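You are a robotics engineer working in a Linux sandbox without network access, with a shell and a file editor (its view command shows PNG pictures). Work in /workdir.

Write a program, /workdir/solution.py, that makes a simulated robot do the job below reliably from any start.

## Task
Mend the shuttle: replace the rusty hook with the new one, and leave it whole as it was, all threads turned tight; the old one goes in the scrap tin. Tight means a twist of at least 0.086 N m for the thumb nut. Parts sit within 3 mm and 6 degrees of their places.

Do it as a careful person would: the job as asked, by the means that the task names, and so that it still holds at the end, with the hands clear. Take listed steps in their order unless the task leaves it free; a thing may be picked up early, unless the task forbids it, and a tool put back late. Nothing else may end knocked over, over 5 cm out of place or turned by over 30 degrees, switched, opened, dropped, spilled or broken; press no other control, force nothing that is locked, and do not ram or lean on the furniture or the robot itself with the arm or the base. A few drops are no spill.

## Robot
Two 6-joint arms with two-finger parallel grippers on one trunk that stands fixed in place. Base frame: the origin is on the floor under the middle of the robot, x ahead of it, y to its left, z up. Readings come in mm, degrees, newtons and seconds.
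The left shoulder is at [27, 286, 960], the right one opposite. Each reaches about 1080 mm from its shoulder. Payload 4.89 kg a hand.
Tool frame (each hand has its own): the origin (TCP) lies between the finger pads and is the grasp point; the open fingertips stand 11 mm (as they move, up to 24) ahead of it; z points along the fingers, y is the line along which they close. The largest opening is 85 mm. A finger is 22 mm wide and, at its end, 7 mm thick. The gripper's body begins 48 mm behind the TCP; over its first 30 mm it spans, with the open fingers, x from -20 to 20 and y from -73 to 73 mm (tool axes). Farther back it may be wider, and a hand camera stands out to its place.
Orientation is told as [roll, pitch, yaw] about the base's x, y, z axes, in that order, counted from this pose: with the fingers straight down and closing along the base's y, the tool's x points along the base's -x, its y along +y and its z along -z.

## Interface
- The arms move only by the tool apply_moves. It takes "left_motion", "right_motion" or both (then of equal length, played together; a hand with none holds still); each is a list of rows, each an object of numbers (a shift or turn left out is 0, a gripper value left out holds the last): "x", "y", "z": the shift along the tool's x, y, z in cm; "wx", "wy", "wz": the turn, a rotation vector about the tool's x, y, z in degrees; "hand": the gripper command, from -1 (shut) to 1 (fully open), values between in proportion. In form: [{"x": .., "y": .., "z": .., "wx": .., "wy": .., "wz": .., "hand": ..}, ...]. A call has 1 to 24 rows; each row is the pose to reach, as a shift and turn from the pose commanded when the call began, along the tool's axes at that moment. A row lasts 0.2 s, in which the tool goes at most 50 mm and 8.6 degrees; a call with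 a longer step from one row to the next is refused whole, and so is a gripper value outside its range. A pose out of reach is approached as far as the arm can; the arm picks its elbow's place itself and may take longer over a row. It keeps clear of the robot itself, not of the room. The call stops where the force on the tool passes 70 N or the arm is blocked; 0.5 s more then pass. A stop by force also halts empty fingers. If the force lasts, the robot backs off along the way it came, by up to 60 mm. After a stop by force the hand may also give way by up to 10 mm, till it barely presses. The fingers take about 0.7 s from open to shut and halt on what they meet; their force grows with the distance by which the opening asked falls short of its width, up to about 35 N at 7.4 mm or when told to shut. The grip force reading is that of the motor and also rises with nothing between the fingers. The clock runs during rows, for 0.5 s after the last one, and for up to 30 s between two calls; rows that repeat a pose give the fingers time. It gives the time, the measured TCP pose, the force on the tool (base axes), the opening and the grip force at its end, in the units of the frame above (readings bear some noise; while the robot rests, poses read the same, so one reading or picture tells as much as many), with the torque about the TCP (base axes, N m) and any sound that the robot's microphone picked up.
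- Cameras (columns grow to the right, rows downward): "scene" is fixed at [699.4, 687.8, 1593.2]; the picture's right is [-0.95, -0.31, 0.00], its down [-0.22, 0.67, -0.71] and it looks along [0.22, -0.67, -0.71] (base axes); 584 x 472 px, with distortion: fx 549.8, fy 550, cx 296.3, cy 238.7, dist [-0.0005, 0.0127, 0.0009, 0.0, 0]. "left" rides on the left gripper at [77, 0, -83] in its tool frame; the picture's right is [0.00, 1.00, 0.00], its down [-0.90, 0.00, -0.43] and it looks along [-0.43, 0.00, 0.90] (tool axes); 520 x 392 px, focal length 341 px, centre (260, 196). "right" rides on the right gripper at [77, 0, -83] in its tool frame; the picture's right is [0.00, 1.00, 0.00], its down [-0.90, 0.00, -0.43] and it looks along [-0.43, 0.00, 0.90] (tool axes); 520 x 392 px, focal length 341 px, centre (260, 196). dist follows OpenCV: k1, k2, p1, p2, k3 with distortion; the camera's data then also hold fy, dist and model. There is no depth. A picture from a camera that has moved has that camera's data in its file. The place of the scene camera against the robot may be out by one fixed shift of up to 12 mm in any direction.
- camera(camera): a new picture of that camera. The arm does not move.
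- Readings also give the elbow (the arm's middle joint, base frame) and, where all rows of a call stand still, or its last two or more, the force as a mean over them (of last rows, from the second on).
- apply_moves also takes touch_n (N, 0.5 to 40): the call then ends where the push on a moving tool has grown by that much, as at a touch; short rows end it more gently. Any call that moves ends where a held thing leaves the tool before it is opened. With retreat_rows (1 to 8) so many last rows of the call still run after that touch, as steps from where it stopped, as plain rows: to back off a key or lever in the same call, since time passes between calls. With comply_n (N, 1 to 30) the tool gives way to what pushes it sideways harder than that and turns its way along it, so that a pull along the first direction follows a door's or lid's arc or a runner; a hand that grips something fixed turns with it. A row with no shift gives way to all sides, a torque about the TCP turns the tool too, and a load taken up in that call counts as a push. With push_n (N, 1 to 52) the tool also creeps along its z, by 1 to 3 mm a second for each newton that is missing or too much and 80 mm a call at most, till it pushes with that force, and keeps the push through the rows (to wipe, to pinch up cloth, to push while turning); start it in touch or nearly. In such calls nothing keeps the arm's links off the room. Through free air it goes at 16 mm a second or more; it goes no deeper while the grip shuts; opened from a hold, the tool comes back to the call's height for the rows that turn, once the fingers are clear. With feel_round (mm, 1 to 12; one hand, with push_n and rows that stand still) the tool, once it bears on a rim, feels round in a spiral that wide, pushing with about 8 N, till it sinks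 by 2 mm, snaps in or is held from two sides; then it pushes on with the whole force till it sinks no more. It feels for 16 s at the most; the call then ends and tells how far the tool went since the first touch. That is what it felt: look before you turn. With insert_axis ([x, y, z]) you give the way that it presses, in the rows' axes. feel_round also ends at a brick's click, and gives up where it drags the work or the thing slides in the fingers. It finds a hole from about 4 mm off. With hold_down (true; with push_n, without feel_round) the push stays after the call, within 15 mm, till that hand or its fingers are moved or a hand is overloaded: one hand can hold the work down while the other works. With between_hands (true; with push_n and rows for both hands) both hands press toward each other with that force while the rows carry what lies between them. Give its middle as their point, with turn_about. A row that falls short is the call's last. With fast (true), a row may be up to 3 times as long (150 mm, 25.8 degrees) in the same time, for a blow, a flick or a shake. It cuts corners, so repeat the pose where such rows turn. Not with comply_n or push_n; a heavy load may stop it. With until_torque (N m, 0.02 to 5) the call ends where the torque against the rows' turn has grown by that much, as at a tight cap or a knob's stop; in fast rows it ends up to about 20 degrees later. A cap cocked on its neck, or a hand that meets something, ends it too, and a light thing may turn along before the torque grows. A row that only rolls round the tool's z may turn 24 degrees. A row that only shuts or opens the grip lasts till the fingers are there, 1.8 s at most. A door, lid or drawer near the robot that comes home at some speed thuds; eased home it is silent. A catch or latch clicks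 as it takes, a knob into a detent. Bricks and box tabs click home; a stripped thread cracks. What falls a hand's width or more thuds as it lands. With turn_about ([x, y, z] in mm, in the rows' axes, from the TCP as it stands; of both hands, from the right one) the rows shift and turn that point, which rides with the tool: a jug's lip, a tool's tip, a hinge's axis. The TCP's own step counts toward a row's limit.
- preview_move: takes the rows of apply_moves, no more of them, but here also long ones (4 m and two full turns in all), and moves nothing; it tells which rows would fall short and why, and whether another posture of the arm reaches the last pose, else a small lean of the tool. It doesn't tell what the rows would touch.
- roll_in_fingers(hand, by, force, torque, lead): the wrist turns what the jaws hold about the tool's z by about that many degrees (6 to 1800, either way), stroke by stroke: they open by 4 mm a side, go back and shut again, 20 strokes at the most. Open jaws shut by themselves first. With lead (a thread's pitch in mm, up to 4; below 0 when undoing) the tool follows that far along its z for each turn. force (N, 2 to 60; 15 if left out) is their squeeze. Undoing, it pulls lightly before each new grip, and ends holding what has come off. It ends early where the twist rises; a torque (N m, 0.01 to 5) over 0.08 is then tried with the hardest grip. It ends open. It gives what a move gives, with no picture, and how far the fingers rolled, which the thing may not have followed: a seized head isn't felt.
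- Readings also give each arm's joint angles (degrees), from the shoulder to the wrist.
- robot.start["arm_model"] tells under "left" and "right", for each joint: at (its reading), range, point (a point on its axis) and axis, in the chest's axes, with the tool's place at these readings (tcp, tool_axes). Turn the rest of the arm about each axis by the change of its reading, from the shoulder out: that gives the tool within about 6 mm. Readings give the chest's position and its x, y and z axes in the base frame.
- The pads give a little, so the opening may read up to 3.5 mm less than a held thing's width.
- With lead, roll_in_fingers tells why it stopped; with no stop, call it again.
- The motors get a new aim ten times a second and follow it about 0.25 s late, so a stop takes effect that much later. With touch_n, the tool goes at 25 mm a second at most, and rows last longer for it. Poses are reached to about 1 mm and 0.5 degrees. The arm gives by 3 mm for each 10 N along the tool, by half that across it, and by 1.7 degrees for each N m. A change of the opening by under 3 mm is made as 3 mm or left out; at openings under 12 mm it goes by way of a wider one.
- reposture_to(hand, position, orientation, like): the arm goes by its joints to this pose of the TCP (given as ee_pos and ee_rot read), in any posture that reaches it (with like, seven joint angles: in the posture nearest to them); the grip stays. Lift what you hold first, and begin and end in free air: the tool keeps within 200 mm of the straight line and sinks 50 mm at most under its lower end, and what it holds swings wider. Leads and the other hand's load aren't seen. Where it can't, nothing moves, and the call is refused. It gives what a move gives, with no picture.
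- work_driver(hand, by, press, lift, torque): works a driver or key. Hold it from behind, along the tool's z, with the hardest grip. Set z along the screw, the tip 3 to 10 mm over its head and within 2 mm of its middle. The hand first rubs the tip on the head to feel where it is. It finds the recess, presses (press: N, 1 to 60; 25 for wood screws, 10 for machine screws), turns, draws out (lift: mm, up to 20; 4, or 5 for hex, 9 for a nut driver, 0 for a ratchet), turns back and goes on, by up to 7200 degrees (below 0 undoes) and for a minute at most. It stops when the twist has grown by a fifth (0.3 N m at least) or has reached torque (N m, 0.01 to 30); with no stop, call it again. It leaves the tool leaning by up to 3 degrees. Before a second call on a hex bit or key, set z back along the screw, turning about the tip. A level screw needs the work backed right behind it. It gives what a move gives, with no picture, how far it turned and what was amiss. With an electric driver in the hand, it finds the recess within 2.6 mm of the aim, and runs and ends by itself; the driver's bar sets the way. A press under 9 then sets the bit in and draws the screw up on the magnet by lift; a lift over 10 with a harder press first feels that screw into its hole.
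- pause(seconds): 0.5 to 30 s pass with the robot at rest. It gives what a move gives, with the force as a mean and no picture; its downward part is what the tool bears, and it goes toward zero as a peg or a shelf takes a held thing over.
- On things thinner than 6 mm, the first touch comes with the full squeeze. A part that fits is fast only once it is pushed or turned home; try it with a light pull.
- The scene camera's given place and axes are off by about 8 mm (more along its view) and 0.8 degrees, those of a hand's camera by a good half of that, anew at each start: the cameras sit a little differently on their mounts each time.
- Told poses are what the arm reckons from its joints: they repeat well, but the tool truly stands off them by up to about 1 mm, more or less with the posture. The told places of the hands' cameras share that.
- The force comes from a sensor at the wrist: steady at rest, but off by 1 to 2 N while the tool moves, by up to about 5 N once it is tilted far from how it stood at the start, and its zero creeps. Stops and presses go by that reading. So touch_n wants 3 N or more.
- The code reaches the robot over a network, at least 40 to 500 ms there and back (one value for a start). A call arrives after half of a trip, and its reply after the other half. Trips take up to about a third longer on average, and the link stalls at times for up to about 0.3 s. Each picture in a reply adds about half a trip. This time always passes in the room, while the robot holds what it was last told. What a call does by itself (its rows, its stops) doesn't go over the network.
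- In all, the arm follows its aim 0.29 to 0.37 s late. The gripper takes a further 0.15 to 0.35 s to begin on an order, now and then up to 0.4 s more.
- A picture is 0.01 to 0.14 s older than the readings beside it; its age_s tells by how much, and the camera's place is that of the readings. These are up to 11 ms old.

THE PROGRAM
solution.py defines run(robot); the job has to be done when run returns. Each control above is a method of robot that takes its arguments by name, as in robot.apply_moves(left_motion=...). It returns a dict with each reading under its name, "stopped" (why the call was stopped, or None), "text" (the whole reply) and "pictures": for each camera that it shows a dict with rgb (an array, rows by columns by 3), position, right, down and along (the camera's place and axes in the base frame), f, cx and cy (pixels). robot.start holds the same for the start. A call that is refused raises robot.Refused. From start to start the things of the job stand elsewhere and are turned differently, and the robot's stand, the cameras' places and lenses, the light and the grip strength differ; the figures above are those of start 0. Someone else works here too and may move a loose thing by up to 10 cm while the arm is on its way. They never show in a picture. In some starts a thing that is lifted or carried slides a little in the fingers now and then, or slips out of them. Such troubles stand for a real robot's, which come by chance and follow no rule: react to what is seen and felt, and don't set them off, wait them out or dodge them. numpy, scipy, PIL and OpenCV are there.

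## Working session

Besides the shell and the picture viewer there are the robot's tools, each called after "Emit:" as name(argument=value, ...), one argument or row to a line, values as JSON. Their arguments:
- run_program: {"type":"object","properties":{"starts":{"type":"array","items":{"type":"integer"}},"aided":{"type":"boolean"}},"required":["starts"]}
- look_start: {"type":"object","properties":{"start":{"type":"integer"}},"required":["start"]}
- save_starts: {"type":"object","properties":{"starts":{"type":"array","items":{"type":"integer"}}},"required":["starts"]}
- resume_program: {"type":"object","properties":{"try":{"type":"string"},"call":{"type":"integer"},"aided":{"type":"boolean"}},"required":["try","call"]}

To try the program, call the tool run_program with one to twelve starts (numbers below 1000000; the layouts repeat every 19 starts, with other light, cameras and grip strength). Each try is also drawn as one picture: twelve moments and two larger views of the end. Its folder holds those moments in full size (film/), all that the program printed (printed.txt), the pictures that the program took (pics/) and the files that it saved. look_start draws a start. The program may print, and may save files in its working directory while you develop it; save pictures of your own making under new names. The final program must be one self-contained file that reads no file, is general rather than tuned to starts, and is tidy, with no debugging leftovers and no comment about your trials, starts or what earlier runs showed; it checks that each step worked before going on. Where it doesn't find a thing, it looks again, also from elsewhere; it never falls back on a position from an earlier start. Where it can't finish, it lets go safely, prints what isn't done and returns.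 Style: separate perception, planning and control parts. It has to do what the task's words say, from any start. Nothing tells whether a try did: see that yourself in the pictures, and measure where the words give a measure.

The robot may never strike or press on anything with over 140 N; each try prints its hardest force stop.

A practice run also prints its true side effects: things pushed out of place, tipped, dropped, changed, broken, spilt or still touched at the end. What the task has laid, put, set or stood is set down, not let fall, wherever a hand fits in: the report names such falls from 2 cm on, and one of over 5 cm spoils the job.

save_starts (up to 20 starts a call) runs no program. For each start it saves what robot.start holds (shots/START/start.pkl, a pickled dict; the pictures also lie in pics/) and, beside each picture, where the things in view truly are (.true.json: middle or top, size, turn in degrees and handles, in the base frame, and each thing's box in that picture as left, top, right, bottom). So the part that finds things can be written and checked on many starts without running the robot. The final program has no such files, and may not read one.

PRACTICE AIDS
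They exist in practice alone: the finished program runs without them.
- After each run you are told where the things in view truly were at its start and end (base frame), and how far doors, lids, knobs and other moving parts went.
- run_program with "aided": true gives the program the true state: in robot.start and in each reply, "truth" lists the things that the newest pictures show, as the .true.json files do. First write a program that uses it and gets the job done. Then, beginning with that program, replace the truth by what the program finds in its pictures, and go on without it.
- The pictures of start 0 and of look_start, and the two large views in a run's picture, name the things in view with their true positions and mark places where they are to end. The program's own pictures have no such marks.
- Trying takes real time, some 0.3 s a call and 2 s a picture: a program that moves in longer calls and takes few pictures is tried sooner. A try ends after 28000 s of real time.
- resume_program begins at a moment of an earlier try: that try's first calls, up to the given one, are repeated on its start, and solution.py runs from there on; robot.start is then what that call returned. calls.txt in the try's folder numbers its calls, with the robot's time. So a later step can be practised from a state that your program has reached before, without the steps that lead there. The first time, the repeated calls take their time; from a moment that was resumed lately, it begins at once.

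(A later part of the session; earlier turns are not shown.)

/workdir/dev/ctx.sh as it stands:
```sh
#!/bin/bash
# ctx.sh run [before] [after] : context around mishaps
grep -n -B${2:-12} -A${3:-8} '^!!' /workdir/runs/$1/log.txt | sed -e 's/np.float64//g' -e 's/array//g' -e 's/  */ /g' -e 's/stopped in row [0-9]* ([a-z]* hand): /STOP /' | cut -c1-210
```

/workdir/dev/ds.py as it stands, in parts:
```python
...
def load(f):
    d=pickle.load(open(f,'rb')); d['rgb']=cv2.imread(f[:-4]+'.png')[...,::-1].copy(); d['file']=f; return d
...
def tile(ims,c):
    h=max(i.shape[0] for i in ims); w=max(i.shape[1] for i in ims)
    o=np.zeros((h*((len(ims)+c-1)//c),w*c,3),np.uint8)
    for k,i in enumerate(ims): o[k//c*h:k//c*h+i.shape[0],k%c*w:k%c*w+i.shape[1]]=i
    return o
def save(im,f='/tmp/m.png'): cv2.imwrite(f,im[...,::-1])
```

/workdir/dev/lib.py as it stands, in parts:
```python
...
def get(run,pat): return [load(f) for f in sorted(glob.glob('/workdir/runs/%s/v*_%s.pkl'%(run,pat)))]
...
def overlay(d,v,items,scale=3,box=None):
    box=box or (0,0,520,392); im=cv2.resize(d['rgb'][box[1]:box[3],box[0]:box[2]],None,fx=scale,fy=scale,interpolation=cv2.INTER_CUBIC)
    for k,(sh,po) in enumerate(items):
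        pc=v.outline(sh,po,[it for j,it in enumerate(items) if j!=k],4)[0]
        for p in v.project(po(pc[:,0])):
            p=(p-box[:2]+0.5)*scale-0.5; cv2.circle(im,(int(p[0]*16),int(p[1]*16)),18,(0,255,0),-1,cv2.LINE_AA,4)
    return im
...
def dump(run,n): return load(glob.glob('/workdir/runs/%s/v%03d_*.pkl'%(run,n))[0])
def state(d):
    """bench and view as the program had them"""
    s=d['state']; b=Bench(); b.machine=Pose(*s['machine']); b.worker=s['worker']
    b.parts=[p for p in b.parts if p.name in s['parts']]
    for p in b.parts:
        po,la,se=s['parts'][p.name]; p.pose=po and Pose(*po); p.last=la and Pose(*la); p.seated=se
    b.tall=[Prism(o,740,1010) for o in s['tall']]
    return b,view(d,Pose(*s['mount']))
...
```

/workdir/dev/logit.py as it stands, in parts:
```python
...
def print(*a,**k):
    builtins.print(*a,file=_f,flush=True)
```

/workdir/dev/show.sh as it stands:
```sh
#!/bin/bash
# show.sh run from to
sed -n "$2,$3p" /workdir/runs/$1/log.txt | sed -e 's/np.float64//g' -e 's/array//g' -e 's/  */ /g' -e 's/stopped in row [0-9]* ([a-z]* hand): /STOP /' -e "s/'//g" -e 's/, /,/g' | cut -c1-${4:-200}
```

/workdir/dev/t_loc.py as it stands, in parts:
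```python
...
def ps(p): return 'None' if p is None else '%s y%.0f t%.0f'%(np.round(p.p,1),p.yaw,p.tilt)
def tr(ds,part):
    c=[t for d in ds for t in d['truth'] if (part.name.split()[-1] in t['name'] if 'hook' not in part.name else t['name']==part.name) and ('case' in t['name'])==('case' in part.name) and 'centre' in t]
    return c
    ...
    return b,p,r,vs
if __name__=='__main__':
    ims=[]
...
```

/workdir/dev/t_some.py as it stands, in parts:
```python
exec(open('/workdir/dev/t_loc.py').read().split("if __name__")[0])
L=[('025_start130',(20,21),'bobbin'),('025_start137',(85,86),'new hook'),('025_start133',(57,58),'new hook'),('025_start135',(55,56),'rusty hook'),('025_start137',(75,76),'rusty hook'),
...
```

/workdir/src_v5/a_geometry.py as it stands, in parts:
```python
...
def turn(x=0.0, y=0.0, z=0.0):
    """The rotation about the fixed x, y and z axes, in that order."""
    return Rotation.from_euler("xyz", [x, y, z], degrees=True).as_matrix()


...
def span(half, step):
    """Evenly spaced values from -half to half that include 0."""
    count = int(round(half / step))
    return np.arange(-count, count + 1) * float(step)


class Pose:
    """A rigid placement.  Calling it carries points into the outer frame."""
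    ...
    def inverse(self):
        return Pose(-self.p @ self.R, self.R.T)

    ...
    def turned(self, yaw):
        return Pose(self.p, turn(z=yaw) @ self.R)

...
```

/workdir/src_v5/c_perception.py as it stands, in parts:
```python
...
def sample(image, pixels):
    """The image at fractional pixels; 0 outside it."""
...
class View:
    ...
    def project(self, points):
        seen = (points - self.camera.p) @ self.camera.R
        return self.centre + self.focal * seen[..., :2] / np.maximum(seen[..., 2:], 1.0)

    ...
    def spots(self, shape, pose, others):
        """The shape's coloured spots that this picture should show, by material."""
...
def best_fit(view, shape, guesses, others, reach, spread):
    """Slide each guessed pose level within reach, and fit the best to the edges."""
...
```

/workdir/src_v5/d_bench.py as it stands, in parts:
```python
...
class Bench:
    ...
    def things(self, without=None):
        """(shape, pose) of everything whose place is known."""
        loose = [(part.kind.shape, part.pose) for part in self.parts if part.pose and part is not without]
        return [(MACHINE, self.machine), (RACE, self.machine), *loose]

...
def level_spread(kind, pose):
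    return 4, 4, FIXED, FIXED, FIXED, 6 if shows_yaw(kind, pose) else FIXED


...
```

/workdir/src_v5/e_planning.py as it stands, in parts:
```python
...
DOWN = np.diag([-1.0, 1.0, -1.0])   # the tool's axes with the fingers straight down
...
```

```bash
cd /workdir; dev/ctx.sh 030_start181 22 8; echo; dev/show.sh 030_start182 696 712 200
```

```text
188- c135 605 r [592.2, -0.0, 910.6] [-0.2, 0.2, 78.5] w60.8 F[0.4, -1.0, -0.3] T0.00 
189- c136 607 r [745.9, -150.1, 910.3] [-0.1, 0.1, 90.2] w60.8 F[0.0, -0.9, 0.2] T0.00 
190- c137 608 r [745.8, -149.8, 910.5] [-0.2, 0.2, 90.2] w36.0 F[0.2, -0.7, 0.3] T0.00 
191- c138 610 r [744.7, -150.1, 900.4] [0.1, -0.3, 89.7] w36.0 F[0.3, -0.7, 0.5] T0.02 {'touch_n': 6} 
192- v031 approach c139
193- track_machine [ 745.1 -150.2 741.6] y-0.0 t0[([814.0, -290.0, 807.0], -90.0)] (0.1s)
194- confirm rusty hook [ 745.4 -150.5 843.1] y-0.0 t0 sc 0.34 | true [745.0, -150.0, 841.0] y0 t0 (0.0s)
195- c140 613 r [745.3, -151.0, 864.9] [-0.1, 0.2, 90.2] w36.0 F[-0.2, -0.6, 0.7] T0.00 {'touch_n': 5} 
196- c141 614 r [745.3, -151.0, 864.9] [-0.1, 0.2, 90.2] w22.8 F[0.1, -0.5, 0.5] T0.00 
197- c142 617 r [745.4, -150.9, 901.0] [-0.1, 0.2, 90.2] w22.8 F[-0.1, -0.6, 0.1] T-0.01 {'touch_n': 15} 
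198- c143 620 r [745.8, -22.7, 901.1] [-0.1, 0.1, 90.2] w22.8 F[0.2, -0.8, 0.2] T-0.01 
199- c144 622 r [745.2, -21.8, 814.2] [-0.1, 0.1, 90.2] w22.8 F[0.4, -0.6, -0.1] T-0.01 
200- c145 624 r [591.6, -22.1, 813.8] [0.2, -29.8, 74.8] w22.8 F[0.7, -2.3, 0.5] T0.12 
201- c146 626 r [592.7, -21.7, 812.5] [-0.2, -30.1, 75.0] w22.8 F[0.5, -2.3, 0.1] T0.12 
202- c147 630 r [819.9, 221.4, 811.8] [-0.1, -30.0, 75.0] w22.8 F[0.6, -2.6, 0.6] T0.12 
203- v032 carry c148
204- measure_hold rusty hook [-0.6 -0. 21.8] -> [-0.6 0.1 21.9] world [822.9 232.5 793.1] y-15.0 t30 | true [823.0, 233.0, 791.0] y-15 t30 (0.0s)
205- confirm scrap tin [827.3 227.9 756.3] y22.9 t0 sc 0.47 | true [827.0, 231.0, 751.0] y23 t0 (0.2s)
206- c149 632 r [825.0, 216.5, 804.5] [-0.1, -29.9, 75.0] w22.8 F[0.3, -2.0, 0.7] T0.09 
207- v033 carry c150
208- measure_hold rusty hook [-0.6 0.1 21.9] -> [-0.8 0. 21.9] world [828. 227.7 786. ] y-15.0 t30 | true [828.0, 228.0, 784.0] y-15 t30 (0.0s)
209- c151 636 r [824.0, 217.0, 780.3] [-0.1, -30.0, 75.0] w22.8 F[0.2, -2.3, 4.0] T0.13 {'touch_n': 4} 
210:!! Mishap ("the place isn't free",)
211- c152 638 r [823.7, 216.8, 810.5] [-0.1, -29.9, 75.0] w22.8 F[1.0, -2.4, -0.1] T0.13 {'touch_n': 15} 
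212- c153 639 r [823.8, 216.9, 812.1] [-0.1, -29.9, 75.0] w22.8 F[0.6, -3.0, 0.1] T0.12 {'touch_n': 15} 
213- c154 643 r [592.0, -22.1, 811.6] [0.3, -30.3, 74.8] w22.8 F[0.4, -2.3, 0.3] T0.11 
214- c155 644 r [592.2, -22.0, 805.2] [0.0, -29.9, 75.0] w22.8 F[0.6, -2.1, 0.7] T0.12 
215- c156 648 r [592.2, -261.2, 804.9] [0.0, 0.1, 89.8] w22.8 F[0.1, -0.6, 0.5] T0.00 
216- v034 carry c157
217- measure_hold rusty hook [-0.8 0. 21.9] -> [-0.8 -0. 22. ] world [ 592.2 -260.4 782.9] y-0.2 t0 | true [592.0, -260.0, 782.0] y0 t0 (0.0s)
218- c158 652 r [592.0, -261.0, 770.7] [0.0, 0.1, 89.8] w22.8 F[0.0, -0.8, 0.8] T0.00 {'touch_n': 4} 
--
517- v068 carry c386
518- measure_hold cover [-0.3 -0. 8.9] -> [-2.2 -0.3 7.3] world [ 745.4 -148.5 910.9] y0.1 t0 | true [745.0, -147.0, 903.0] y0 t0 (0.3s)
519- c387 1390 r [744.6, -151.8, 896.2] [-0.2, -0.1, 90.1] w58.0 F[0.1, -0.6, -0.9] T0.01 {'touch_n': 5} 
520- sink to [ 744.9 -152.3 859.9] y90.3 t180
521- c388 1393 r [745.0, -151.5, 878.4] [-0.1, 0.7, 90.0] w58.0 F[0.3, -0.7, -1.2] T-0.01 {'push_n': 5, 'comply_n': 2} 
522- c389 1396 r [745.3, -153.2, 866.3] [0.1, 0.3, 90.1] w58.0 F[-1.0, -2.4, 5.1] T0.01 {'push_n': 5, 'comply_n': 2} 
523- c390 1400 r [745.3, -153.2, 866.3] [0.2, 0.3, 90.1] w58.0 F[-0.5, -1.9, 3.4] T0.00 {'push_n': 5, 'comply_n': 2} 
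524- c391 1405 r [744.7, -154.3, 866.1] [-0.2, -0.3, 90.8] w58.0 F[2.0, 0.9, 0.0] T0.01 {'push_n': 8, 'feel_round': 3} ['the right tool went since the first touch: [-0.7, -1.2, 0.0]', 'STOP it sank and bears ag
525- c392 1408 r [744.8, -154.1, 865.9] [-0.1, -0.1, 90.8] w58.0 F[0.5, 0.0, 5.7] T0.00 {'push_n': 5, 'comply_n': 2} 
526- sunk False [-0.1 -1.8 6. ]
527- c393 1412 r [744.2, -154.3, 914.6] [-0.2, -0.2, 90.8] w58.0 F[0.4, -0.6, -1.6] T0.00 {'touch_n': 40} 
528- c394 1413 r [744.7, -155.4, 917.3] [-0.2, -0.2, 90.8] w58.0 F[0.5, -0.4, -0.9] T-0.02 {'touch_n': 40} 
529- c395 1414 r [745.0, -151.4, 918.0] [0.2, 0.0, 90.3] w58.0 F[0.1, -0.9, -1.5] T0.00 
530- v069 carry c396
531- measure_hold cover [-2.2 -0.3 7.3] -> [-2.2 -0.9 7.4] world [ 745.8 -149.1 910.6] y1.0 t0 | true [745.0, -148.0, 903.0] y0 t0 (0.3s)
532- c397 1416 r [744.6, -152.7, 896.0] [-0.2, -0.2, 89.3] w58.0 F[0.0, -0.3, -1.0] T0.00 {'touch_n': 5} 
533- sink to [ 744.3 -152.3 859.9] y89.5 t180
534- c398 1420 r [744.8, -153.3, 866.0] [-0.2, -0.1, 89.3] w58.0 F[0.8, -2.6, 3.4] T0.01 {'push_n': 5, 'comply_n': 2} 
535- c399 1423 r [745.0, -153.4, 866.0] [-0.1, -0.1, 89.3] w58.0 F[0.1, -1.0, 3.6] T0.01 {'push_n': 5, 'comply_n': 2} 
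536- c400 1428 r [744.1, -154.6, 866.3] [-0.5, -0.6, 90.4] w58.0 F[1.3, 0.6, -0.4] T0.00 {'push_n': 8, 'feel_round': 3} ['the right tool went since the first touch: [-0.5, -1.2, 0.4]', 'STOP it sank and bears a
537- c401 1431 r [744.4, -154.5, 865.9] [-0.1, -0.2, 90.3] w58.0 F[0.3, 1.6, 4.0] T-0.03 {'push_n': 5, 'comply_n': 2} 
538- sunk False [ 0.1 -2.2 6. ]
539:!! Mishap ("it doesn't go into its seat",)
540- c402 1436 r [744.4, -155.0, 915.3] [0.1, -0.1, 90.3] w58.0 F[0.0, -0.2, -1.1] T-0.01 {'touch_n': 40} 
541- c403 1437 r [744.8, -153.8, 917.9] [-0.3, -0.3, 90.3] w58.0 F[0.4, -0.4, -1.1] T-0.01 {'touch_n': 40} 
542- c404 1439 r [743.7, -22.4, 917.0] [-0.2, -0.2, 90.3] w58.0 F[0.1, -1.1, -0.8] T-0.01 
543- c405 1441 r [744.4, -22.7, 807.0] [0.0, -0.1, 90.3] w58.0 F[0.5, -0.4, -0.6] T0.00 
544- c406 1444 r [593.1, -22.2, 807.4] [0.2, 0.0, 89.5] w58.0 F[0.9, -0.8, -0.7] T-0.02 
545- c407 1444 r [591.2, -22.8, 796.6] [0.2, 0.0, 89.3] w58.0 F[0.0, -0.3, -0.6] T0.00 
546- c408 1449 r [593.5, -363.2, 797.7] [-0.1, 0.3, 89.3] w58.0 F[0.3, -0.2, -0.7] T0.00 
547- v070 carry c409

 c467 1802 r [693.1,-50.9,906.8] [0.1,0.2,89.9] w85.2 F[0.4,0.2,-0.3] T-0.01 
 c468 1803 r [693.0,-50.5,906.7] [0.0,0.1,89.8] w70.5 F[0.4,-0.1,-0.6] T-0.02 
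 c469 1805 r [695.2,-49.9,900.4] [0.0,0.1,89.8] w70.5 F[0.6,-0.1,-0.1] T0.00 {touch_n: 6} 
 v150 look_at_shuttle c470
 track_machine [694.6 -50.3 738.6] y-0.1 t0[([764.0,-190.0,807.0],-90.0)] (0.3s)
 plan_grasp bobbin case None (0.1s)
 c471 1808 r [695.3,-49.9,907.7] [0.0,0.1,89.8] w70.5 F[0.9,0.1,-0.9] T-0.02 
 c472 1812 r [500.4,-380.5,1089.3] [0.1,-0.1,0.2] w70.5 F[-0.5,0.0,-0.5] T-0.02 
 c473 1813 r [500.1,-380.6,1089.3] [0.1,-0.1,0.2] w85.2 F[-0.5,-0.1,-0.4] T-0.01 
!! Mishap (the hand has no way to go,)
 c474 1819 l [499.7,380.2,1089.8] [0.0,0.0,0.0] w85.2 F[0.7,-0.7,1.1] T0.04 
 plan_grasp bobbin case None (0.1s)
!! Mishap (the hand has no way to go,)
 c475 1826 l [499.7,380.2,1089.8] [0.0,0.0,0.0] w85.2 F[0.9,-0.5,1.2] T0.03 
 plan_grasp bobbin case None (0.1s)
!! Mishap (the hand has no way to go,)
 c476 1833 l [499.7,380.2,1089.8] [0.0,0.0,0.0] w85.2 F[0.8,-0.6,0.8] T0.03 
```

```bash
cd /workdir; grep -n -B14 -A12 "the tin isn" runs/030_start174/log.txt | sed -e 's/np.float64//g' -e 's/array//g' -e 's/  */ /g' | cut -c1-200; grep -n -B8 -A3 "fingers met\|way down" runs/030_start172/log.txt runs/030_start174/log.txt -h | sed -e 's/np.float64//g' -e 's/array//g' -e 's/  */ /g' | cut -c1-200;  grep -n -B8 -A3 "come off its" runs/030_start176/log.txt -h | sed -e 's/np.float64//g' -e 's/array//g' -e 's/  */ /g' | cut -c1-250
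```

```text
313- plan_grasp rusty hook ('right', ([744.9, 32.4, 770.6]), ([-0., 8., 90.]), 35.8) (1.3s)
314- c220 944 r [745.3, -99.9, 909.5] [0.1, -0.1, 89.9] w70.6 F[-0.4, -1.0, -0.3] T-0.01 
315- c221 946 r [744.0, 32.8, 909.1] [-0.3, 8.3, 90.3] w70.6 F[0.3, -0.9, -0.1] T-0.02 
316- c222 948 r [744.0, 32.8, 909.1] [-0.3, 8.3, 90.3] w36.4 F[0.5, -0.7, -0.1] T-0.02 
317- c223 953 r [745.0, 32.7, 805.5] [-0.1, 7.8, 90.3] w36.4 F[0.1, -0.8, 0.2] T-0.02 {'touch_n': 6} 
318- v049 approach c224
319- confirm rusty hook [744.9 29.8 747.1] y0.1 t0 sc 0.72 | true [745.0, 29.0, 747.0] y0 t0 (0.1s)
320- c225 956 r [744.5, 32.2, 771.2] [0.0, 7.9, 89.8] w36.4 F[-0.2, -0.9, 0.3] T-0.01 {'touch_n': 5} 
321- c226 958 r [744.7, 32.3, 771.5] [0.4, 8.0, 89.9] w22.7 F[0.2, -0.5, 0.7] T-0.01 
322- c227 961 r [744.5, 32.4, 803.5] [0.5, 8.0, 89.9] w22.7 F[0.1, -0.7, -0.5] T-0.02 {'touch_n': 15} 
323- c228 965 r [754.3, 170.2, 803.4] [-0.4, 8.4, 165.2] w22.7 F[-0.3, -1.5, -0.4] T0.02 
324- v050 carry c229
325- measure_hold rusty hook [-0.9 -0. 24.2] -> [-0.6 -0. 24.4] world [757.2 169.6 779.2] y75.3 t1 | true [758.0, 169.0, 779.0] y75 t1 (0.0s)
326- confirm scrap tin None sc None | true [758.0, 170.0, 751.0] y-20 t0 (0.2s)
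327:!! Mishap ("the tin isn't where it was",)
328- c230 969 r [591.8, 28.0, 800.7] [0.1, 8.3, 165.2] w22.7 F[0.1, -0.6, -0.1] T0.01 
329- c231 970 r [591.6, 28.1, 806.8] [-0.6, 8.4, 165.1] w22.7 F[0.0, -0.9, -0.5] T0.00 
330- c232 975 r [592.6, -206.3, 806.5] [0.2, 8.1, 90.1] w22.7 F[0.1, 0.0, -0.5] T-0.02 
331- v051 carry c233
332- measure_hold rusty hook [-0.6 -0. 24.4] -> [-0.6 -0.1 24.3] world [ 592.6 -209.1 782.3] y0.1 t0 | true [592.0, -210.0, 782.0] y0 t0 (0.0s)
333- c234 980 r [591.7, -207.6, 771.7] [-0.2, 8.0, 89.8] w22.7 F[0.3, -0.5, 0.5] T-0.01 {'touch_n': 4} 
334- c235 981 r [591.7, -207.6, 771.7] [-0.2, 8.0, 89.8] w35.3 F[0.1, -0.7, 0.2] T-0.01 
335- c236 983 r [592.1, -207.5, 807.0] [-0.2, 8.0, 89.8] w35.3 F[0.3, -0.4, -0.5] T-0.03 
336- v052 set_down c237
337- confirm rusty hook [ 591.8 -210.5 747.1] y0.1 t0 sc 0.74 | true [592.0, -211.0, 747.0] y0 t0 (0.1s)
338- c238 986 r [592.0, -207.5, 909.9] [-0.2, 8.0, 89.8] w35.3 F[0.2, -0.7, -0.3] T-0.02 
339- c239 990 r [755.3, 126.4, 914.9] [0.3, -15.0, 90.2] w35.3 F[-0.6, -1.1, 0.4] T-0.01 
--
356- c251 1020 r [591.2, -207.4, 912.0] [0.1, 8.0, 90.0] w85.3 F[-0.1, 0.2, -0.4] T-0.02 
357- c252 1022 r [591.2, -207.3, 912.1] [0.2, 8.0, 90.0] w36.0 F[0.2, 0.2, -0.3] T-0.03 
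358- c253 1027 r [591.4, -208.0, 805.6] [0.2, 8.0, 90.0] w36.0 F[0.2, -0.3, 0.1] T-0.02 {'touch_n': 6} 
359- v056 approach c254
360- confirm rusty hook [ 591.5 -210.7 747.1] y0.1 t0 sc 0.75 | true [592.0, -211.0, 747.0] y0 t0 (0.1s)
361- c255 1031 r [591.8, -207.8, 770.7] [-0.2, 8.2, 90.0] w36.0 F[0.3, -0.6, -0.3] T-0.02 {'touch_n': 5} 
362- c256 1032 r [591.7, -207.8, 770.3] [-0.2, 8.2, 90.0] w22.7 F[-0.5, -0.4, 1.5] T0.00 
363- c257 1036 r [591.8, -208.0, 806.0] [-0.2, 8.2, 90.0] w22.7 F[0.1, -0.3, -0.4] T-0.01 {'touch_n': 15} 
364- c258 1040 r [592.4, 28.7, 805.7] [-0.3, 7.9, 164.9] w22.7 F[0.1, -0.7, -0.5] T0.02 
365- c259 1041 r [591.3, 28.2, 802.4] [0.1, 8.2, 165.4] w22.7 F[0.0, -0.7, -0.4] T0.02 
366- c260 1044 r [756.2, 170.3, 802.4] [0.4, 8.0, 164.9] w22.7 F[0.1, -0.6, -0.5] T0.01 
367- v057 carry c261
368- measure_hold rusty hook [-0.5 0. 23.7] -> [-0.9 -0. 23.4] world [758.5 169.6 779.1] y74.8 t0 | true [759.0, 169.0, 779.0] y74 t0 (0.0s)
369- confirm scrap tin None sc None | true [758.0, 170.0, 751.0] y-20 t0 (0.2s)
370:!! Mishap ("the tin isn't where it was",)
371- c262 1048 r [591.8, 27.6, 798.0] [0.4, 8.0, 164.9] w22.7 F[0.3, -0.4, -0.6] T0.01 
372- c263 1050 r [592.1, 27.8, 805.6] [0.4, 8.0, 164.9] w22.7 F[0.3, 0.0, -0.8] T-0.02 
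373- c264 1054 r [592.7, -207.0, 804.1] [0.2, 7.7, 90.0] w22.7 F[0.6, 0.0, -0.4] T-0.03 
374- v058 carry c265
375- measure_hold rusty hook [-0.9 -0. 23.4] -> [-0.9 -0. 23.4] world [ 592.7 -209.3 780.8] y-0.0 t0 | true [592.0, -210.0, 781.0] y0 t0 (0.0s)
376- c266 1059 r [592.2, -207.4, 770.2] [-0.2, 7.9, 90.0] w22.7 F[0.8, -0.4, 1.1] T-0.02 {'touch_n': 4} 
377- c267 1060 r [592.2, -207.4, 770.2] [-0.2, 7.9, 90.0] w35.3 F[1.0, -0.5, 0.3] T-0.03 
378- c268 1062 r [591.6, -207.5, 806.1] [-0.2, 7.9, 90.0] w35.3 F[0.5, -0.4, -0.3] T-0.03 
379- v059 set_down c269
380- confirm rusty hook [ 591.9 -210. 747.1] y0.1 t0 sc 0.75 | true [592.0, -211.0, 747.0] y0 t0 (0.1s)
381- c270 1065 r [591.8, -207.4, 909.8] [-0.2, 7.9, 90.0] w35.3 F[1.0, -0.6, -0.1] T-0.05 
382- c271 1068 r [757.3, 127.3, 913.6] [0.0, -14.8, 90.2] w35.3 F[0.3, -1.1, 0.4] T0.01 
938- plan_grasp cover ('right', ([683.3, -49.8, 866.8]), ([-16., -2., 89.]), 71.0) (0.6s)
939- c688 2453 r [683.4, -49.8, 931.3] [-16.3, -1.7, 88.8] w85.3 F[-0.7, -1.2, 0.4] T0.11 
940- c689 2455 r [683.4, -49.8, 931.3] [-16.3, -1.7, 88.8] w71.3 F[-0.7, -1.1, 0.5] T0.09 
941- c690 2457 r [683.6, -49.8, 901.6] [-16.4, -2.2, 88.8] w71.3 F[-0.9, -1.4, 0.1] T0.11 {'touch_n': 6} 
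942- v127 approach c691
943- confirm cover [686.7 -48.9 857.3] y-3.2 t16 sc 0.78 | true [687.0, -49.0, 858.0] y-3 t18 (0.1s)
944- c692 2458 r [684.0, -48.4, 901.8] [-16.4, -2.2, 86.8] w71.3 F[-0.3, -1.2, 0.1] T0.10 {'touch_n': 6} 
945- c693 2460 r [684.2, -48.9, 893.4] [-16.3, -2.2, 86.8] w71.3 F[-1.1, -1.4, 2.1] T0.08 {'touch_n': 5} 
946:!! Mishap ('the fingers met something',)
947- c694 2461 r [684.2, -48.9, 893.4] [-16.3, -2.2, 86.8] w79.2 F[-1.4, -1.3, 1.2] T0.09 
948- c695 2466 r [684.3, -48.1, 1054.3] [-16.3, -2.2, 86.8] w79.2 F[-0.3, -1.1, -0.4] T0.09 
949- c696 2467 r [684.3, -48.1, 1054.4] [-16.3, -2.2, 86.8] w85.3 F[-0.1, -1.3, -0.5] T0.10 
--
959- locate cover [687.2 -49. 857.7] y-3.6 t19 0.78 (11.5s)
960- plan_grasp cover ('right', ([684.3, -48.9, 869.1]), ([-19., -1., 86.]), 65.0) (4.2s)
961- c703 2573 r [684.3, -48.9, 931.2] [-18.7, -0.4, 86.0] w85.3 F[-0.2, -1.6, 0.4] T0.13 
962- c704 2574 r [684.2, -48.9, 931.2] [-18.7, -0.4, 86.0] w65.2 F[-0.2, -1.2, 0.7] T0.12 
963- c705 2576 r [684.5, -49.0, 904.0] [-19.1, -0.7, 86.5] w65.2 F[-0.7, -1.2, 0.3] T0.11 {'touch_n': 6} 
964- v131 approach c706
965- confirm cover [687.8 -49.4 857.7] y-3.1 t19 sc 0.87 | true [687.0, -49.0, 858.0] y-3 t18 (0.1s)
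966- c707 2578 r [684.1, -49.1, 896.2] [-18.7, -1.1, 86.5] w65.2 F[-0.8, -1.2, 0.9] T0.11 {'touch_n': 5} 
967:!! Mishap ('the fingers met something',)
968- c708 2579 r [684.0, -49.1, 896.2] [-18.7, -1.1, 86.5] w73.2 F[-0.9, -1.3, 0.3] T0.10 
969- c709 2584 r [684.3, -48.5, 1054.3] [-18.7, -1.1, 86.5] w73.2 F[0.2, -1.3, 0.4] T0.10 
970- c710 2585 r [684.3, -48.5, 1054.3] [-18.7, -1.1, 86.5] w85.3 F[0.0, -1.4, 0.2] T0.10 
--
887-!! Mishap ("it isn't between the fingers",)
888- c652 2255 r [726.3, -99.8, 1055.5] [-0.4, -0.4, 89.9] w0.0 F[0.6, 0.0, 1.1] T-0.02 
889- c653 2257 r [726.3, -99.8, 1055.4] [-0.4, -0.4, 89.9] w85.3 F[0.6, 0.4, 1.0] T-0.02 
890- v118 search c654
891- leads cover [643.4 -85.4 759.6] y-179.8 t180 0.66; [684.2 -96.4 858.6] y-179.5 t90 0.54 | true [676.0, -95.0, 865.0] y0 t0 (21.0s)
892- c655 2280 r [643.6, -85.0, 908.6] [0.1, 0.3, 89.9] w85.3 F[0.5, 0.1, 1.7] T-0.01 
893- c656 2282 r [643.7, -85.4, 895.7] [-0.4, 0.2, 89.9] w85.3 F[0.1, 0.6, 2.6] T0.01 {'touch_n': 6} 
894- c657 2284 r [643.5, -85.6, 905.2] [0.3, -0.1, 89.9] w85.3 F[0.1, 0.0, 1.0] T-0.01 
895:!! Mishap ('the hand met something on its way down',)
896- c658 2285 r [643.5, -85.5, 905.2] [0.3, -0.1, 89.9] w85.3 F[0.3, 0.1, 1.1] T-0.01 
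897- c659 2286 r [643.5, -85.4, 908.3] [0.2, -0.1, 89.9] w85.3 F[0.2, 0.0, 1.0] T-0.01 
898- c660 2288 r [726.4, -99.5, 1055.2] [-0.2, 0.2, 90.3] w85.3 F[0.2, 0.1, 1.4] T-0.02 
225- c166 440 r [794.9, -188.1, 906.7] [0.2, -0.1, 67.4] w30.7 F[0.1, -0.2, -0.3] T0.02 {'touch_n': 6} 
226- v036 approach c167
227- track_machine [ 794.9 -150.4 740. ] y0.0 t0[([864.0, -290.0, 807.0], -90.0)] (0.2s)
228- confirm inner thumb nut [ 794.7 -188.7 854. ] y0.0 t0 sc 0.82 | true [795.0, -188.0, 853.0] y0 t0 (0.0s)
229- c168 442 r [794.8, -188.2, 907.8] [0.2, -0.1, 67.4] w30.7 F[0.3, -0.4, -0.3] T0.01 
230- c169 445 r [794.5, -189.3, 872.7] [0.2, -0.1, 67.4] w30.7 F[0.2, -0.3, -0.4] T0.04 {'touch_n': 5} 
231- c170 510 r [794.2, -188.4, 875.0] [-0.4, -0.3, 157.3] w25.7 F[0.8, -0.2, -0.3] T0.02 {'force': 20, 'by': -1800, 'lead': -0.8} ['fingers rolled: -810.0', 'strokes: 6']
232- c171 572 r [795.4, -188.5, 877.7] [0.1, -0.9, 156.6] w25.7 F[0.2, -0.2, -0.4] T0.01 {'force': 20, 'by': -1800, 'lead': -0.8} ['fingers rolled: -720.0', 'strokes: 5']
233: c172 632 r [794.8, -188.1, 885.1] [0.4, -1.0, 156.7] w16.7 F[0.0, -0.2, -0.4] T0.01 {'force': 20, 'by': -1800, 'lead': -0.8} ['fingers rolled: -720.0', 'strokes: 5', 'stopped: it has come off its thread and is still held']
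234- c173 634 r [794.7, -188.1, 899.2] [0.4, -1.0, 156.7] w16.7 F[0.2, -0.4, -0.8] T0.00 {'touch_n': 15} 
235- c174 635 r [794.4, -187.9, 899.0] [0.5, -0.5, 134.6] w23.6 F[0.5, 0.0, -0.7] T0.02 
236->> DROP inner thumb nut at [ -1. -37. 140.]
--
254- plan_grasp inner thumb nut ('right', ([ 795.2, -188.4, 875.8]), ([-0., 0., 90.]), 29.8) (0.8s)
255- c186 663 r [794.8, -188.0, 910.8] [-0.1, 0.0, 89.4] w85.2 F[0.2, 0.0, 0.0] T0.03 
256- c187 665 r [794.8, -188.0, 910.9] [-0.1, 0.0, 89.3] w30.1 F[0.3, -0.1, 0.3] T0.02 
257- v040 approach c188
258- track_machine [ 794.9 -150.5 740. ] y-0.1 t0[([864.0, -290.0, 807.0], -90.0)] (0.2s)
259- confirm inner thumb nut [ 795.1 -187.9 857. ] y66.9 t0 sc 0.79 | true [795.0, -188.0, 858.0] y88 t0 (0.0s)
260- c189 668 r [794.8, -187.8, 876.2] [-0.1, 0.0, 89.3] w30.1 F[-0.1, 0.1, 0.2] T0.03 {'touch_n': 5} 
261- c190 717 r [794.1, -188.8, 875.9] [0.2, 0.3, 34.6] w27.6 F[0.5, -0.3, 0.1] T0.02 {'force': 20, 'by': -1800, 'lead': -0.8} ['fingers rolled: -147.0', 'strokes: 6', 'stopped: it turns too hard, or the strokes slip, at about 0.38 N m']
262:!! Mishap ("it hasn't come off its thread",)
263- c191 718 r [794.1, -188.8, 875.9] [0.2, 0.3, 34.6] w35.6 F[0.8, -0.1, 0.1] T0.01 
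264- plan_grasp inner thumb nut ('right', ([ 795.1, -187.9, 875.8]), ([-0., -0., 44.]), 29.8) (0.7s)
265- c192 721 r [794.4, -188.8, 911.5] [0.2, 0.3, 34.6] w35.6 F[0.3, -0.4, -0.1] T0.02 
266- c193 722 r [794.4, -188.8, 911.6] [0.2, 0.3, 34.6] w29.4 F[0.2, -0.4, -0.1] T0.02 
267- c194 724 r [795.0, -188.2, 910.4] [0.2, -0.2, 44.2] w29.4 F[0.8, 0.1, -0.8] T0.04 {'touch_n': 6} 
268- v041 approach c195
269- track_machine [ 794.8 -150.8 740. ] y0.0 t0[([864.0, -290.0, 807.0], -90.0)] (0.3s)
270- confirm inner thumb nut [ 794.9 -188.5 857.5] y67.0 t0 sc 0.85 | true [795.0, -188.0, 858.0] y85 t0 (0.0s)
271- c196 728 r [795.0, -188.0, 876.5] [-0.2, 0.0, 44.7] w29.4 F[0.9, 0.0, 0.5] T0.03 {'touch_n': 5} 
272: c197 770 r [795.2, -188.0, 881.8] [0.2, 0.2, 157.9] w16.7 F[1.0, -0.2, -0.5] T0.02 {'force': 20, 'by': -1800, 'lead': -0.8} ['fingers rolled: -351.0', 'strokes: 6', 'stopped: it has come off its thread and is still held']
273- c198 772 r [795.2, -188.1, 895.8] [0.2, 0.2, 157.9] w16.7 F[1.1, 0.0, -0.9] T0.01 {'touch_n': 15} 
274- c199 776 r [795.1, -188.0, 895.6] [0.1, 0.2, 44.6] w16.7 F[0.8, 0.2, -0.2] T0.02 
275- c200 779 r [794.5, -22.6, 895.0] [0.0, -0.1, 44.6] w16.7 F[0.8, -0.4, -0.1] T0.02 
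--
290- c210 800 r [794.2, -113.3, 909.1] [-0.1, -0.2, 67.7] w28.8 F[0.4, 0.1, -0.2] T0.02 
291- c211 801 r [795.1, -112.4, 907.1] [0.2, 0.2, 67.2] w28.8 F[0.8, -0.5, 0.4] T0.03 {'touch_n': 6} 
292- v044 approach c212
293- track_machine [ 795. -150.5 740. ] y-0.0 t0[([864.0, -290.0, 807.0], -90.0)] (0.3s)
294- confirm outer thumb nut [ 794.7 -112.8 853.6] y-0.0 t0 sc 0.68 | true [795.0, -112.0, 853.0] y0 t0 (0.0s)
295- c213 804 r [795.2, -112.5, 872.2] [-0.3, 0.1, 67.6] w28.8 F[0.7, 0.4, 0.6] T0.03 {'touch_n': 5} 
296- c214 869 r [795.0, -112.5, 874.6] [-0.7, 0.3, 167.9] w25.7 F[0.7, 0.6, -0.3] T0.02 {'force': 20, 'by': -1800, 'lead': -0.8} ['fingers rolled: -820.0', 'strokes: 6']
297- c215 932 r [795.1, -112.7, 875.9] [-0.4, -0.2, 168.2] w25.7 F[0.8, 0.6, 0.0] T0.03 {'force': 20, 'by': -1800, 'lead': -0.8} ['fingers rolled: -720.0', 'strokes: 5']
298: c216 993 r [794.8, -111.9, 883.3] [0.0, -0.5, 168.1] w16.4 F[0.9, 1.0, -0.5] T0.02 {'force': 20, 'by': -1800, 'lead': -0.8} ['fingers rolled: -720.0', 'strokes: 5', 'stopped: it has come off its thread and is still held']
299- c217 994 r [794.5, -112.1, 897.6] [0.0, -0.5, 168.1] w16.4 F[0.8, 0.3, -0.5] T0.00 {'touch_n': 15} 
300- c218 998 r [794.6, -112.1, 897.4] [0.1, 0.0, 67.7] w16.4 F[0.3, 0.6, 0.0] T0.01 
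301- c219 1000 r [795.3, -22.4, 890.6] [0.1, 0.1, 67.7] w23.6 F[0.5, 0.1, 0.3] T0.00 ['heard: thud']
```

```bash
cd /workdir; grep -n "scrap tin" runs/030_start181/log.txt runs/030_start174/log.txt -h | cut -c1-200; cat > /tmp/a.py <<'E'
exec(open('/workdir/dev/t_loc.py').read().split("if __name__")[0])
ims=[]
for run,n in (('030_start174',50),('030_start174',57),('030_start181',32)):
    d=dump(run,n); b,v=state(d); p=b.tin; k=p.kind
    g=[p.pose.turned(y) for y in sorted(span(12,3),key=abs)]
    s=best_fit(v,k.shape,g,b.things(p),20,level_spread(k,p.pose)); print(run,n,ps(p.pose),ps(s.pose),s.edges,s.colour,s.shown,s.score)
    ims.append(overlay(d,v,[(k.shape,s.pose)],1))
save(tile(ims,3))
E
OMP_NUM_THREADS=1 python /tmp/a.py; grep -h "confirm scrap tin" runs/02[2-9]*/log.txt runs/030*/log.txt | sed -e 's/.* sc //' -e 's/ .*//' | sort | uniq -c
```

```text
27:    leads scrap tin [822.9 232.6 756.3] y22.7 t0 0.93 | true [827.0, 231.0, 751.0] y23 t0 (0.3s)
28:    leads scrap tin [824.3 230.3 756.3] y23.0 t0 0.92 | true [827.0, 231.0, 751.0] y23 t0 (0.4s)
29:    leads scrap tin [827.6 229.5 756.3] y23.5 t0 0.91 | true [827.0, 231.0, 751.0] y23 t0 (0.3s)
205:    confirm scrap tin [827.3 227.9 756.3] y22.9 t0 sc 0.47 | true [827.0, 231.0, 751.0] y23 t0 (0.2s)
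247:    confirm scrap tin [830.  229.1 756.3] y23.0 t0 sc 0.60 | true [828.0, 231.0, 751.0] y23 t0 (0.2s)
27:    leads scrap tin [756.9 172.1 751.2] y-19.8 t0 0.91 | true [758.0, 170.0, 751.0] y-20 t0 (0.3s)
28:    leads scrap tin [756.6 169.6 751.2] y-19.5 t0 0.86 | true [758.0, 170.0, 751.0] y-20 t0 (0.4s)
29:    leads scrap tin [755.3 170.7 751.2] y-20.0 t0 0.92 | true [758.0, 170.0, 751.0] y-20 t0 (0.3s)
326:    confirm scrap tin None sc None | true [758.0, 170.0, 751.0] y-20 t0 (0.2s)
343:    leads scrap tin [759.1 169.7 750.6] y-19.5 t0 0.92 | true [758.0, 170.0, 751.0] y-20 t0 (0.7s)
347:    leads scrap tin [758.4 169.2 750.6] y-19.5 t0 0.79 | true [758.0, 170.0, 751.0] y-20 t0 (1.0s)
352:    leads scrap tin [757.8 170.5 750.6] y-19.3 t0 0.87 | true [758.0, 170.0, 751.0] y-20 t0 (0.9s)
353:    locate scrap tin [758.4 170.3 750.6] y-19.4 t0 0.80 (0.3s)
369:    confirm scrap tin None sc None | true [758.0, 170.0, 751.0] y-20 t0 (0.2s)
385:    leads scrap tin [759.1 169.6 750.6] y-19.5 t0 0.91 | true [758.0, 170.0, 751.0] y-20 t0 (0.6s)
389:    leads scrap tin [758.5 170.1 750.6] y-19.4 t0 0.78 | true [758.0, 170.0, 751.0] y-20 t0 (0.9s)
394:    leads scrap tin [757.6 170.5 750.6] y-19.4 t0 0.88 | true [758.0, 170.0, 751.0] y-20 t0 (0.8s)
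395:    locate scrap tin [757.7 170.4 750.6] y-19.7 t0 0.84 (0.2s)
411:    confirm scrap tin [759.9 173.  750.6] y-19.5 t0 sc 0.61 | true [758.0, 170.0, 751.0] y-20 t0 (0.2s)
030_start174 50 [756.6 169.6 751.2] y-19 t0 [761.2 170.5 751.2] y-20 t0 0.8897314 0.20884454736464336 0.8109965635738832 0.39699030925357237
030_start174 57 [758.4 170.3 750.6] y-19 t0 [761.3 170.7 750.6] y-20 t0 0.90148 0.22178962794706097 0.8006872852233677 0.4104012483531417
030_start181 32 [822.9 232.6 756.3] y23 t0 [827.3 227.9 756.3] y23 t0 0.51759106 0.8571467058724951 0.92 0.4658333477347595
      2 0.47
      2 0.50
      1 0.51
      1 0.52
      1 0.56
      3 0.57
      5 0.58
      5 0.59
      7 0.60
      8 0.61
      3 0.63
      2 0.64
      3 0.65
      5 0.66
      6 0.67
      5 0.68
      2 0.69
      4 0.70
      3 0.71
      3 0.73
      4 0.74
      2 0.76
      1 0.78
      1 0.79
      1 0.82
      1 0.83
      4 None
```

View /tmp/m.png

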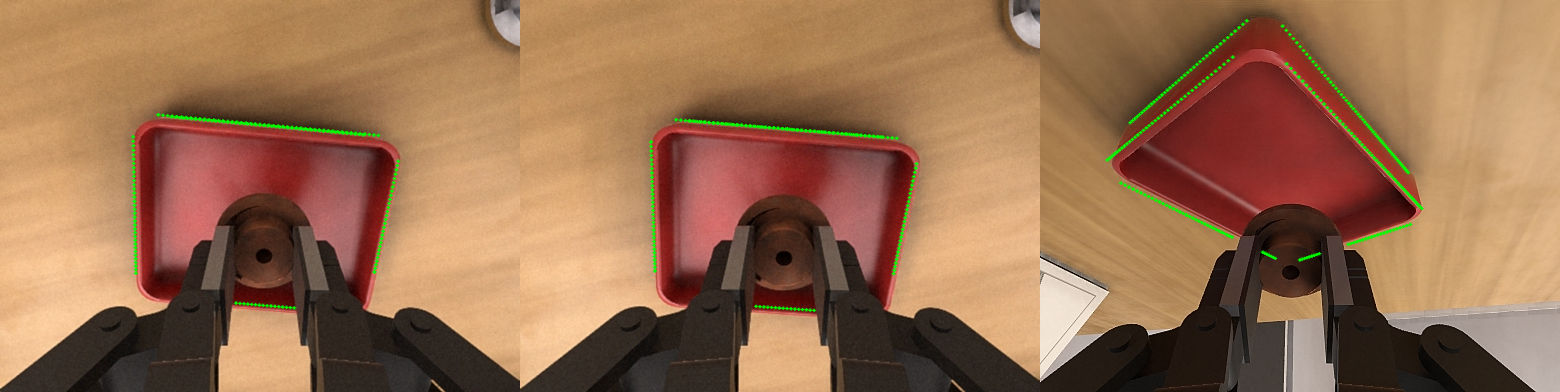

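```bash
cd /workdir; cat > /tmp/a.py <<'E'
exec(open('/workdir/dev/t_loc.py').read().split("if __name__")[0])
import re
allc=[]
for log in sorted(glob.glob('runs/02[2-9]*/log.txt')+glob.glob('runs/030*/log.txt')):
    L=open(log).read().split('\n'); run=log.split('/')[1]
    for i,l in enumerate(L):
        if 'confirm scrap tin' in l:
            n=[int(re.match(r'\s*v(\d+)',x).group(1)) for x in L[i-3:i] if re.match(r'\s*v\d+',x)]
            if not n: continue
            try: d=dump(run,n[-1]); b,v=state(d)
            except Exception as e: continue
            p=b.tin; k=p.kind; g=[p.pose.turned(y) for y in sorted(span(12,3),key=abs)]
            s=best_fit(v,k.shape,g,b.things(p),20,level_spread(k,p.pose))
            pts=v.spots(k.shape,s.pose,b.things(p))['red']; c=sample(v.colour,v.project(s.pose(pts)))
            if s.score<0.56: print(run,n,'e%.2f c%.2f sh%.2f sc%.2f'%(s.edges,s.colour,s.shown,s.score))
            if s.colour<0.3: print(np.round(c,2))
E
OMP_NUM_THREADS=1 python /tmp/a.py 2>&1 | head -90; cat dev/ed.py; cat dev/t_some.py | head -40
```

```text
023_start114 [32] e0.70 c0.62 sh0.80 sc0.51
023_start15 [32] e0.84 c0.42 sh0.80 sc0.50
025_start130 [111] e0.86 c0.35 sh0.81 sc0.47
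025_start133 [48] e0.71 c0.58 sh0.86 sc0.50
025_start135 [60] e0.77 c0.28 sh0.88 sc0.38
[[ 0.16  0.37 -0.29]
 [ 0.22  0.38 -0.24]
 [ 0.25  0.38 -0.18]
 [ 0.27  0.37 -0.16]
 [ 0.25  0.05 -1.03]
 [ 0.29  0.01 -1.19]
 [ 0.17  0.16 -1.43]
 [ 0.25  0.37 -0.13]
 [ 0.35  0.37 -0.07]
 [ 0.39  0.38 -0.08]
 [ 0.39  0.36 -0.04]
 [ 0.38  0.38 -0.04]
 [ 0.45  0.13 -0.71]
 [ 0.33  0.32 -0.27]
 [ 0.29  0.38 -0.19]
 [ 0.4   0.38 -0.15]
 [ 0.44  0.38 -0.11]
 [ 0.43  0.37 -0.07]
 [ 0.43  0.37 -0.08]
 [ 0.41  0.37 -0.05]
 [ 0.41  0.37 -0.16]
 [ 0.33  0.39 -0.38]
 [ 0.56  0.37 -0.39]
 [ 0.53  0.36 -0.28]
 [ 0.47  0.37 -0.19]
 [ 0.4   0.38 -0.09]
 [ 0.4   0.38 -0.07]
 [ 0.42  0.37 -0.21]
 [ 0.44  0.37 -0.78]
 [ 0.62  0.38 -0.71]
 [ 0.54  0.37 -0.55]
 [ 0.43  0.39 -0.37]
 [ 0.35  0.37 -0.25]
 [ 0.32  0.38 -0.14]
 [ 0.36  0.37 -0.31]
 [ 1.03  0.23 -1.67]
 [ 1.19  0.24 -1.62]
 [ 1.23  0.26 -1.65]
 [ 0.26  0.04 -0.95]
 [ 0.25  0.03 -1.11]
 [ 0.27 -0.03 -0.73]
 [ 0.1   0.17 -0.98]]
025_start135 [66] e0.83 c0.27 sh0.83 sc0.40
[[ 0.11  0.4  -0.19]
 [ 0.1   0.4  -0.11]
 [ 0.21  0.12 -1.15]
 [ 0.23  0.11 -1.11]
 [ 0.23  0.07 -0.6 ]
 [ 0.2   0.11 -0.64]
 [ 0.22  0.4  -0.11]
 [ 0.29  0.39 -0.09]
 [ 0.32  0.39 -0.14]
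 [ 0.29  0.03 -0.98]
 [ 0.27  0.06 -1.2 ]
 [ 0.16  0.17 -1.33]
 [ 0.23  0.39 -0.24]
 [ 0.6   0.37 -0.54]
 [ 0.68  0.36 -0.64]
 [ 0.48  0.37 -0.47]
 [ 0.3   0.38 -0.3 ]
 [ 0.2   0.38 -0.12]
 [ 0.35  0.38 -0.49]
 [ 0.71  0.34 -0.73]
 [ 1.06  0.28 -1.04]
 [ 0.54  0.38 -0.48]
 [ 0.24  0.39 -0.1 ]
 [ 0.26  0.38  0.  ]
 [ 0.37  0.37 -0.2 ]
 [ 0.32  0.39 -0.7 ]
 [ 0.49  0.39 -0.69]
 [ 0.57  0.39 -0.72]
 [ 0.34  0.38 -0.4 ]
 [ 0.23  0.39 -0.2 ]
 [ 0.21  0.39 -0.06]
 [ 0.36  0.39 -0.36]
 [ 1.    0.23 -1.62]
 [ 1.01  0.25 -1.56]
 [ 0.13  0.17 -0.89]
 [ 0.17  0.12 -0.66]
 [ 0.18  0.13 -0.54]
 [ 0.99  0.28 -1.83]]
029_start167 [94] e0.89 c0.41 sh0.57 sc0.52
030_start174 [50] e0.89 c0.21 sh0.81 sc0.40
[[ 0.19  0.15 -0.94]
 [ 0.2   0.06 -0.96]
def sub(p,old,new,cnt=1):
    s=open(p).read(); assert s.count(old)>=1,(p,old); open(p,'w').write(s.replace(old,new) if cnt==0 else s.replace(old,new,cnt))
def cut(p,a,b,new):
    s=open(p).read(); i=s.index(a); j=s.index(b,i); open(p,'w').write(s[:i]+new+s[j:])
A,B,C,D,P,F=['/workdir/src/'+n+'.py' for n in ('a_geometry','b_shapes','c_perception','d_bench','e_planning','f_control')]
exec(open('/workdir/dev/t_loc.py').read().split("if __name__")[0])
L=[('025_start130',(20,21),'bobbin'),('025_start137',(85,86),'new hook'),('025_start133',(57,58),'new hook'),('025_start135',(55,56),'rusty hook'),('025_start137',(75,76),'rusty hook'),
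('025_start135',(141,142),'bobbin case'),('025_start137',(304,305),'bobbin case'),('025_start134',(17,18),'bobbin case'),('025_start134',(89,90),'bobbin case'),('025_start136',(53,54),'bobbin case'),('025_start136',(17,18),'bobbin case'),('025_start138',(138,139),'bobbin case'),('025_start138',(131,132),'bobbin case'),
('025_start140',(511,512),'outer thumb nut'),('025_start140',(565,566),'bobbin'),('025_start135',(119,120),'race ring'),('025_start131',(90,91),'bobbin case'),('025_start137',(17,18),'bobbin case'),
('028_start146',(18,19),'bobbin case'),('028_start146',(44,45),'bobbin case'),('028_start151',(38,39),'bobbin'),('028_start145',(85,86),'outer thumb nut')]
for run,ns,name in L[int(sys.argv[1])::2]: case(run,ns,name)
```

```bash
cd /workdir; cat > /tmp/a.py <<'E'
exec(open('/workdir/dev/t_loc.py').read().split("if __name__")[0])
import pickle
out=[]
for f in sorted(glob.glob('runs/02[2-9]*/v*_carry.pkl')+glob.glob('runs/030*/v*_carry.pkl')):
    d=pickle.load(open(f,'rb')); s=d.get('state')
    if not s or not s['load']: continue
    tool=Pose(d['p'],turn(*d['rpy'])@DOWN); hold=Pose(*s['hold']); w=tool*hold
    class P_: name=s['load']
    c=[t for t in tr([d],P_) if np.linalg.norm(t['centre']-w.p)<45]
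    if not c: out.append((99,f,s['load'],None,None)); continue
    t=min(c,key=lambda t:np.linalg.norm(t['centre']-w.p)); e=tool.inverse()(t['centre'])-hold.p
    out.append((np.linalg.norm(e),f,s['load'],e.round(1),(t['tilt'],round(w.tilt))))
print(len(out))
for o in sorted(out,key=lambda o:-o[0])[:32]: print(o[1][5:],*o[2:])
E
OMP_NUM_THREADS=1 python /tmp/a.py
```

```text
1456
025_start132/v239_carry.pkl bobbin case None None
025_start132/v240_carry.pkl bobbin case None None
025_start132/v244_carry.pkl bobbin case None None
025_start132/v245_carry.pkl bobbin case None None
025_start132/v248_carry.pkl bobbin case None None
025_start132/v249_carry.pkl bobbin case None None
025_start132/v252_carry.pkl bobbin case None None
025_start132/v259_carry.pkl bobbin case None None
028_start150/v138_carry.pkl cover None None
028_start153/v051_carry.pkl outer thumb nut None None
028_start153/v064_carry.pkl new hook None None
028_start153/v073_carry.pkl race ring None None
028_start153/v076_carry.pkl outer thumb nut None None
029_start164/v023_carry.pkl bobbin case None None
029_start164/v031_carry.pkl bobbin None None
029_start164/v034_carry.pkl inner thumb nut None None
029_start164/v044_carry.pkl outer thumb nut None None
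029_start164/v052_carry.pkl race ring None None
029_start164/v055_carry.pkl rusty hook None None
029_start164/v070_carry.pkl new hook None None
025_start133/v254_carry.pkl cover [28.4 -0.8 21.9] (90, 90)
028_start150/v139_carry.pkl cover [28.7  4.1 -0.3] (90, 89)
028_start150/v147_carry.pkl cover [27.1 10.  -1.1] (94, 89)
028_start150/v148_carry.pkl cover [26.9 10.3 -1.3] (94, 89)
028_start150/v141_carry.pkl cover [27.9  6.6 -0.5] (93, 90)
028_start150/v146_carry.pkl cover [27.3  8.7 -1.4] (94, 89)
028_start150/v145_carry.pkl cover [27.2  8.9 -1. ] (94, 90)
028_start150/v144_carry.pkl cover [27.2  8.  -0.9] (94, 90)
028_start150/v143_carry.pkl cover [27.3  7.7 -0.9] (93, 90)
028_start150/v149_carry.pkl cover [26.3 10.5 -1.3] (95, 89)
028_start150/v140_carry.pkl cover [27.5  5.5 -0.2] (92, 90)
028_start150/v142_carry.pkl cover [26.8  6.9 -0.4] (93, 90)
```

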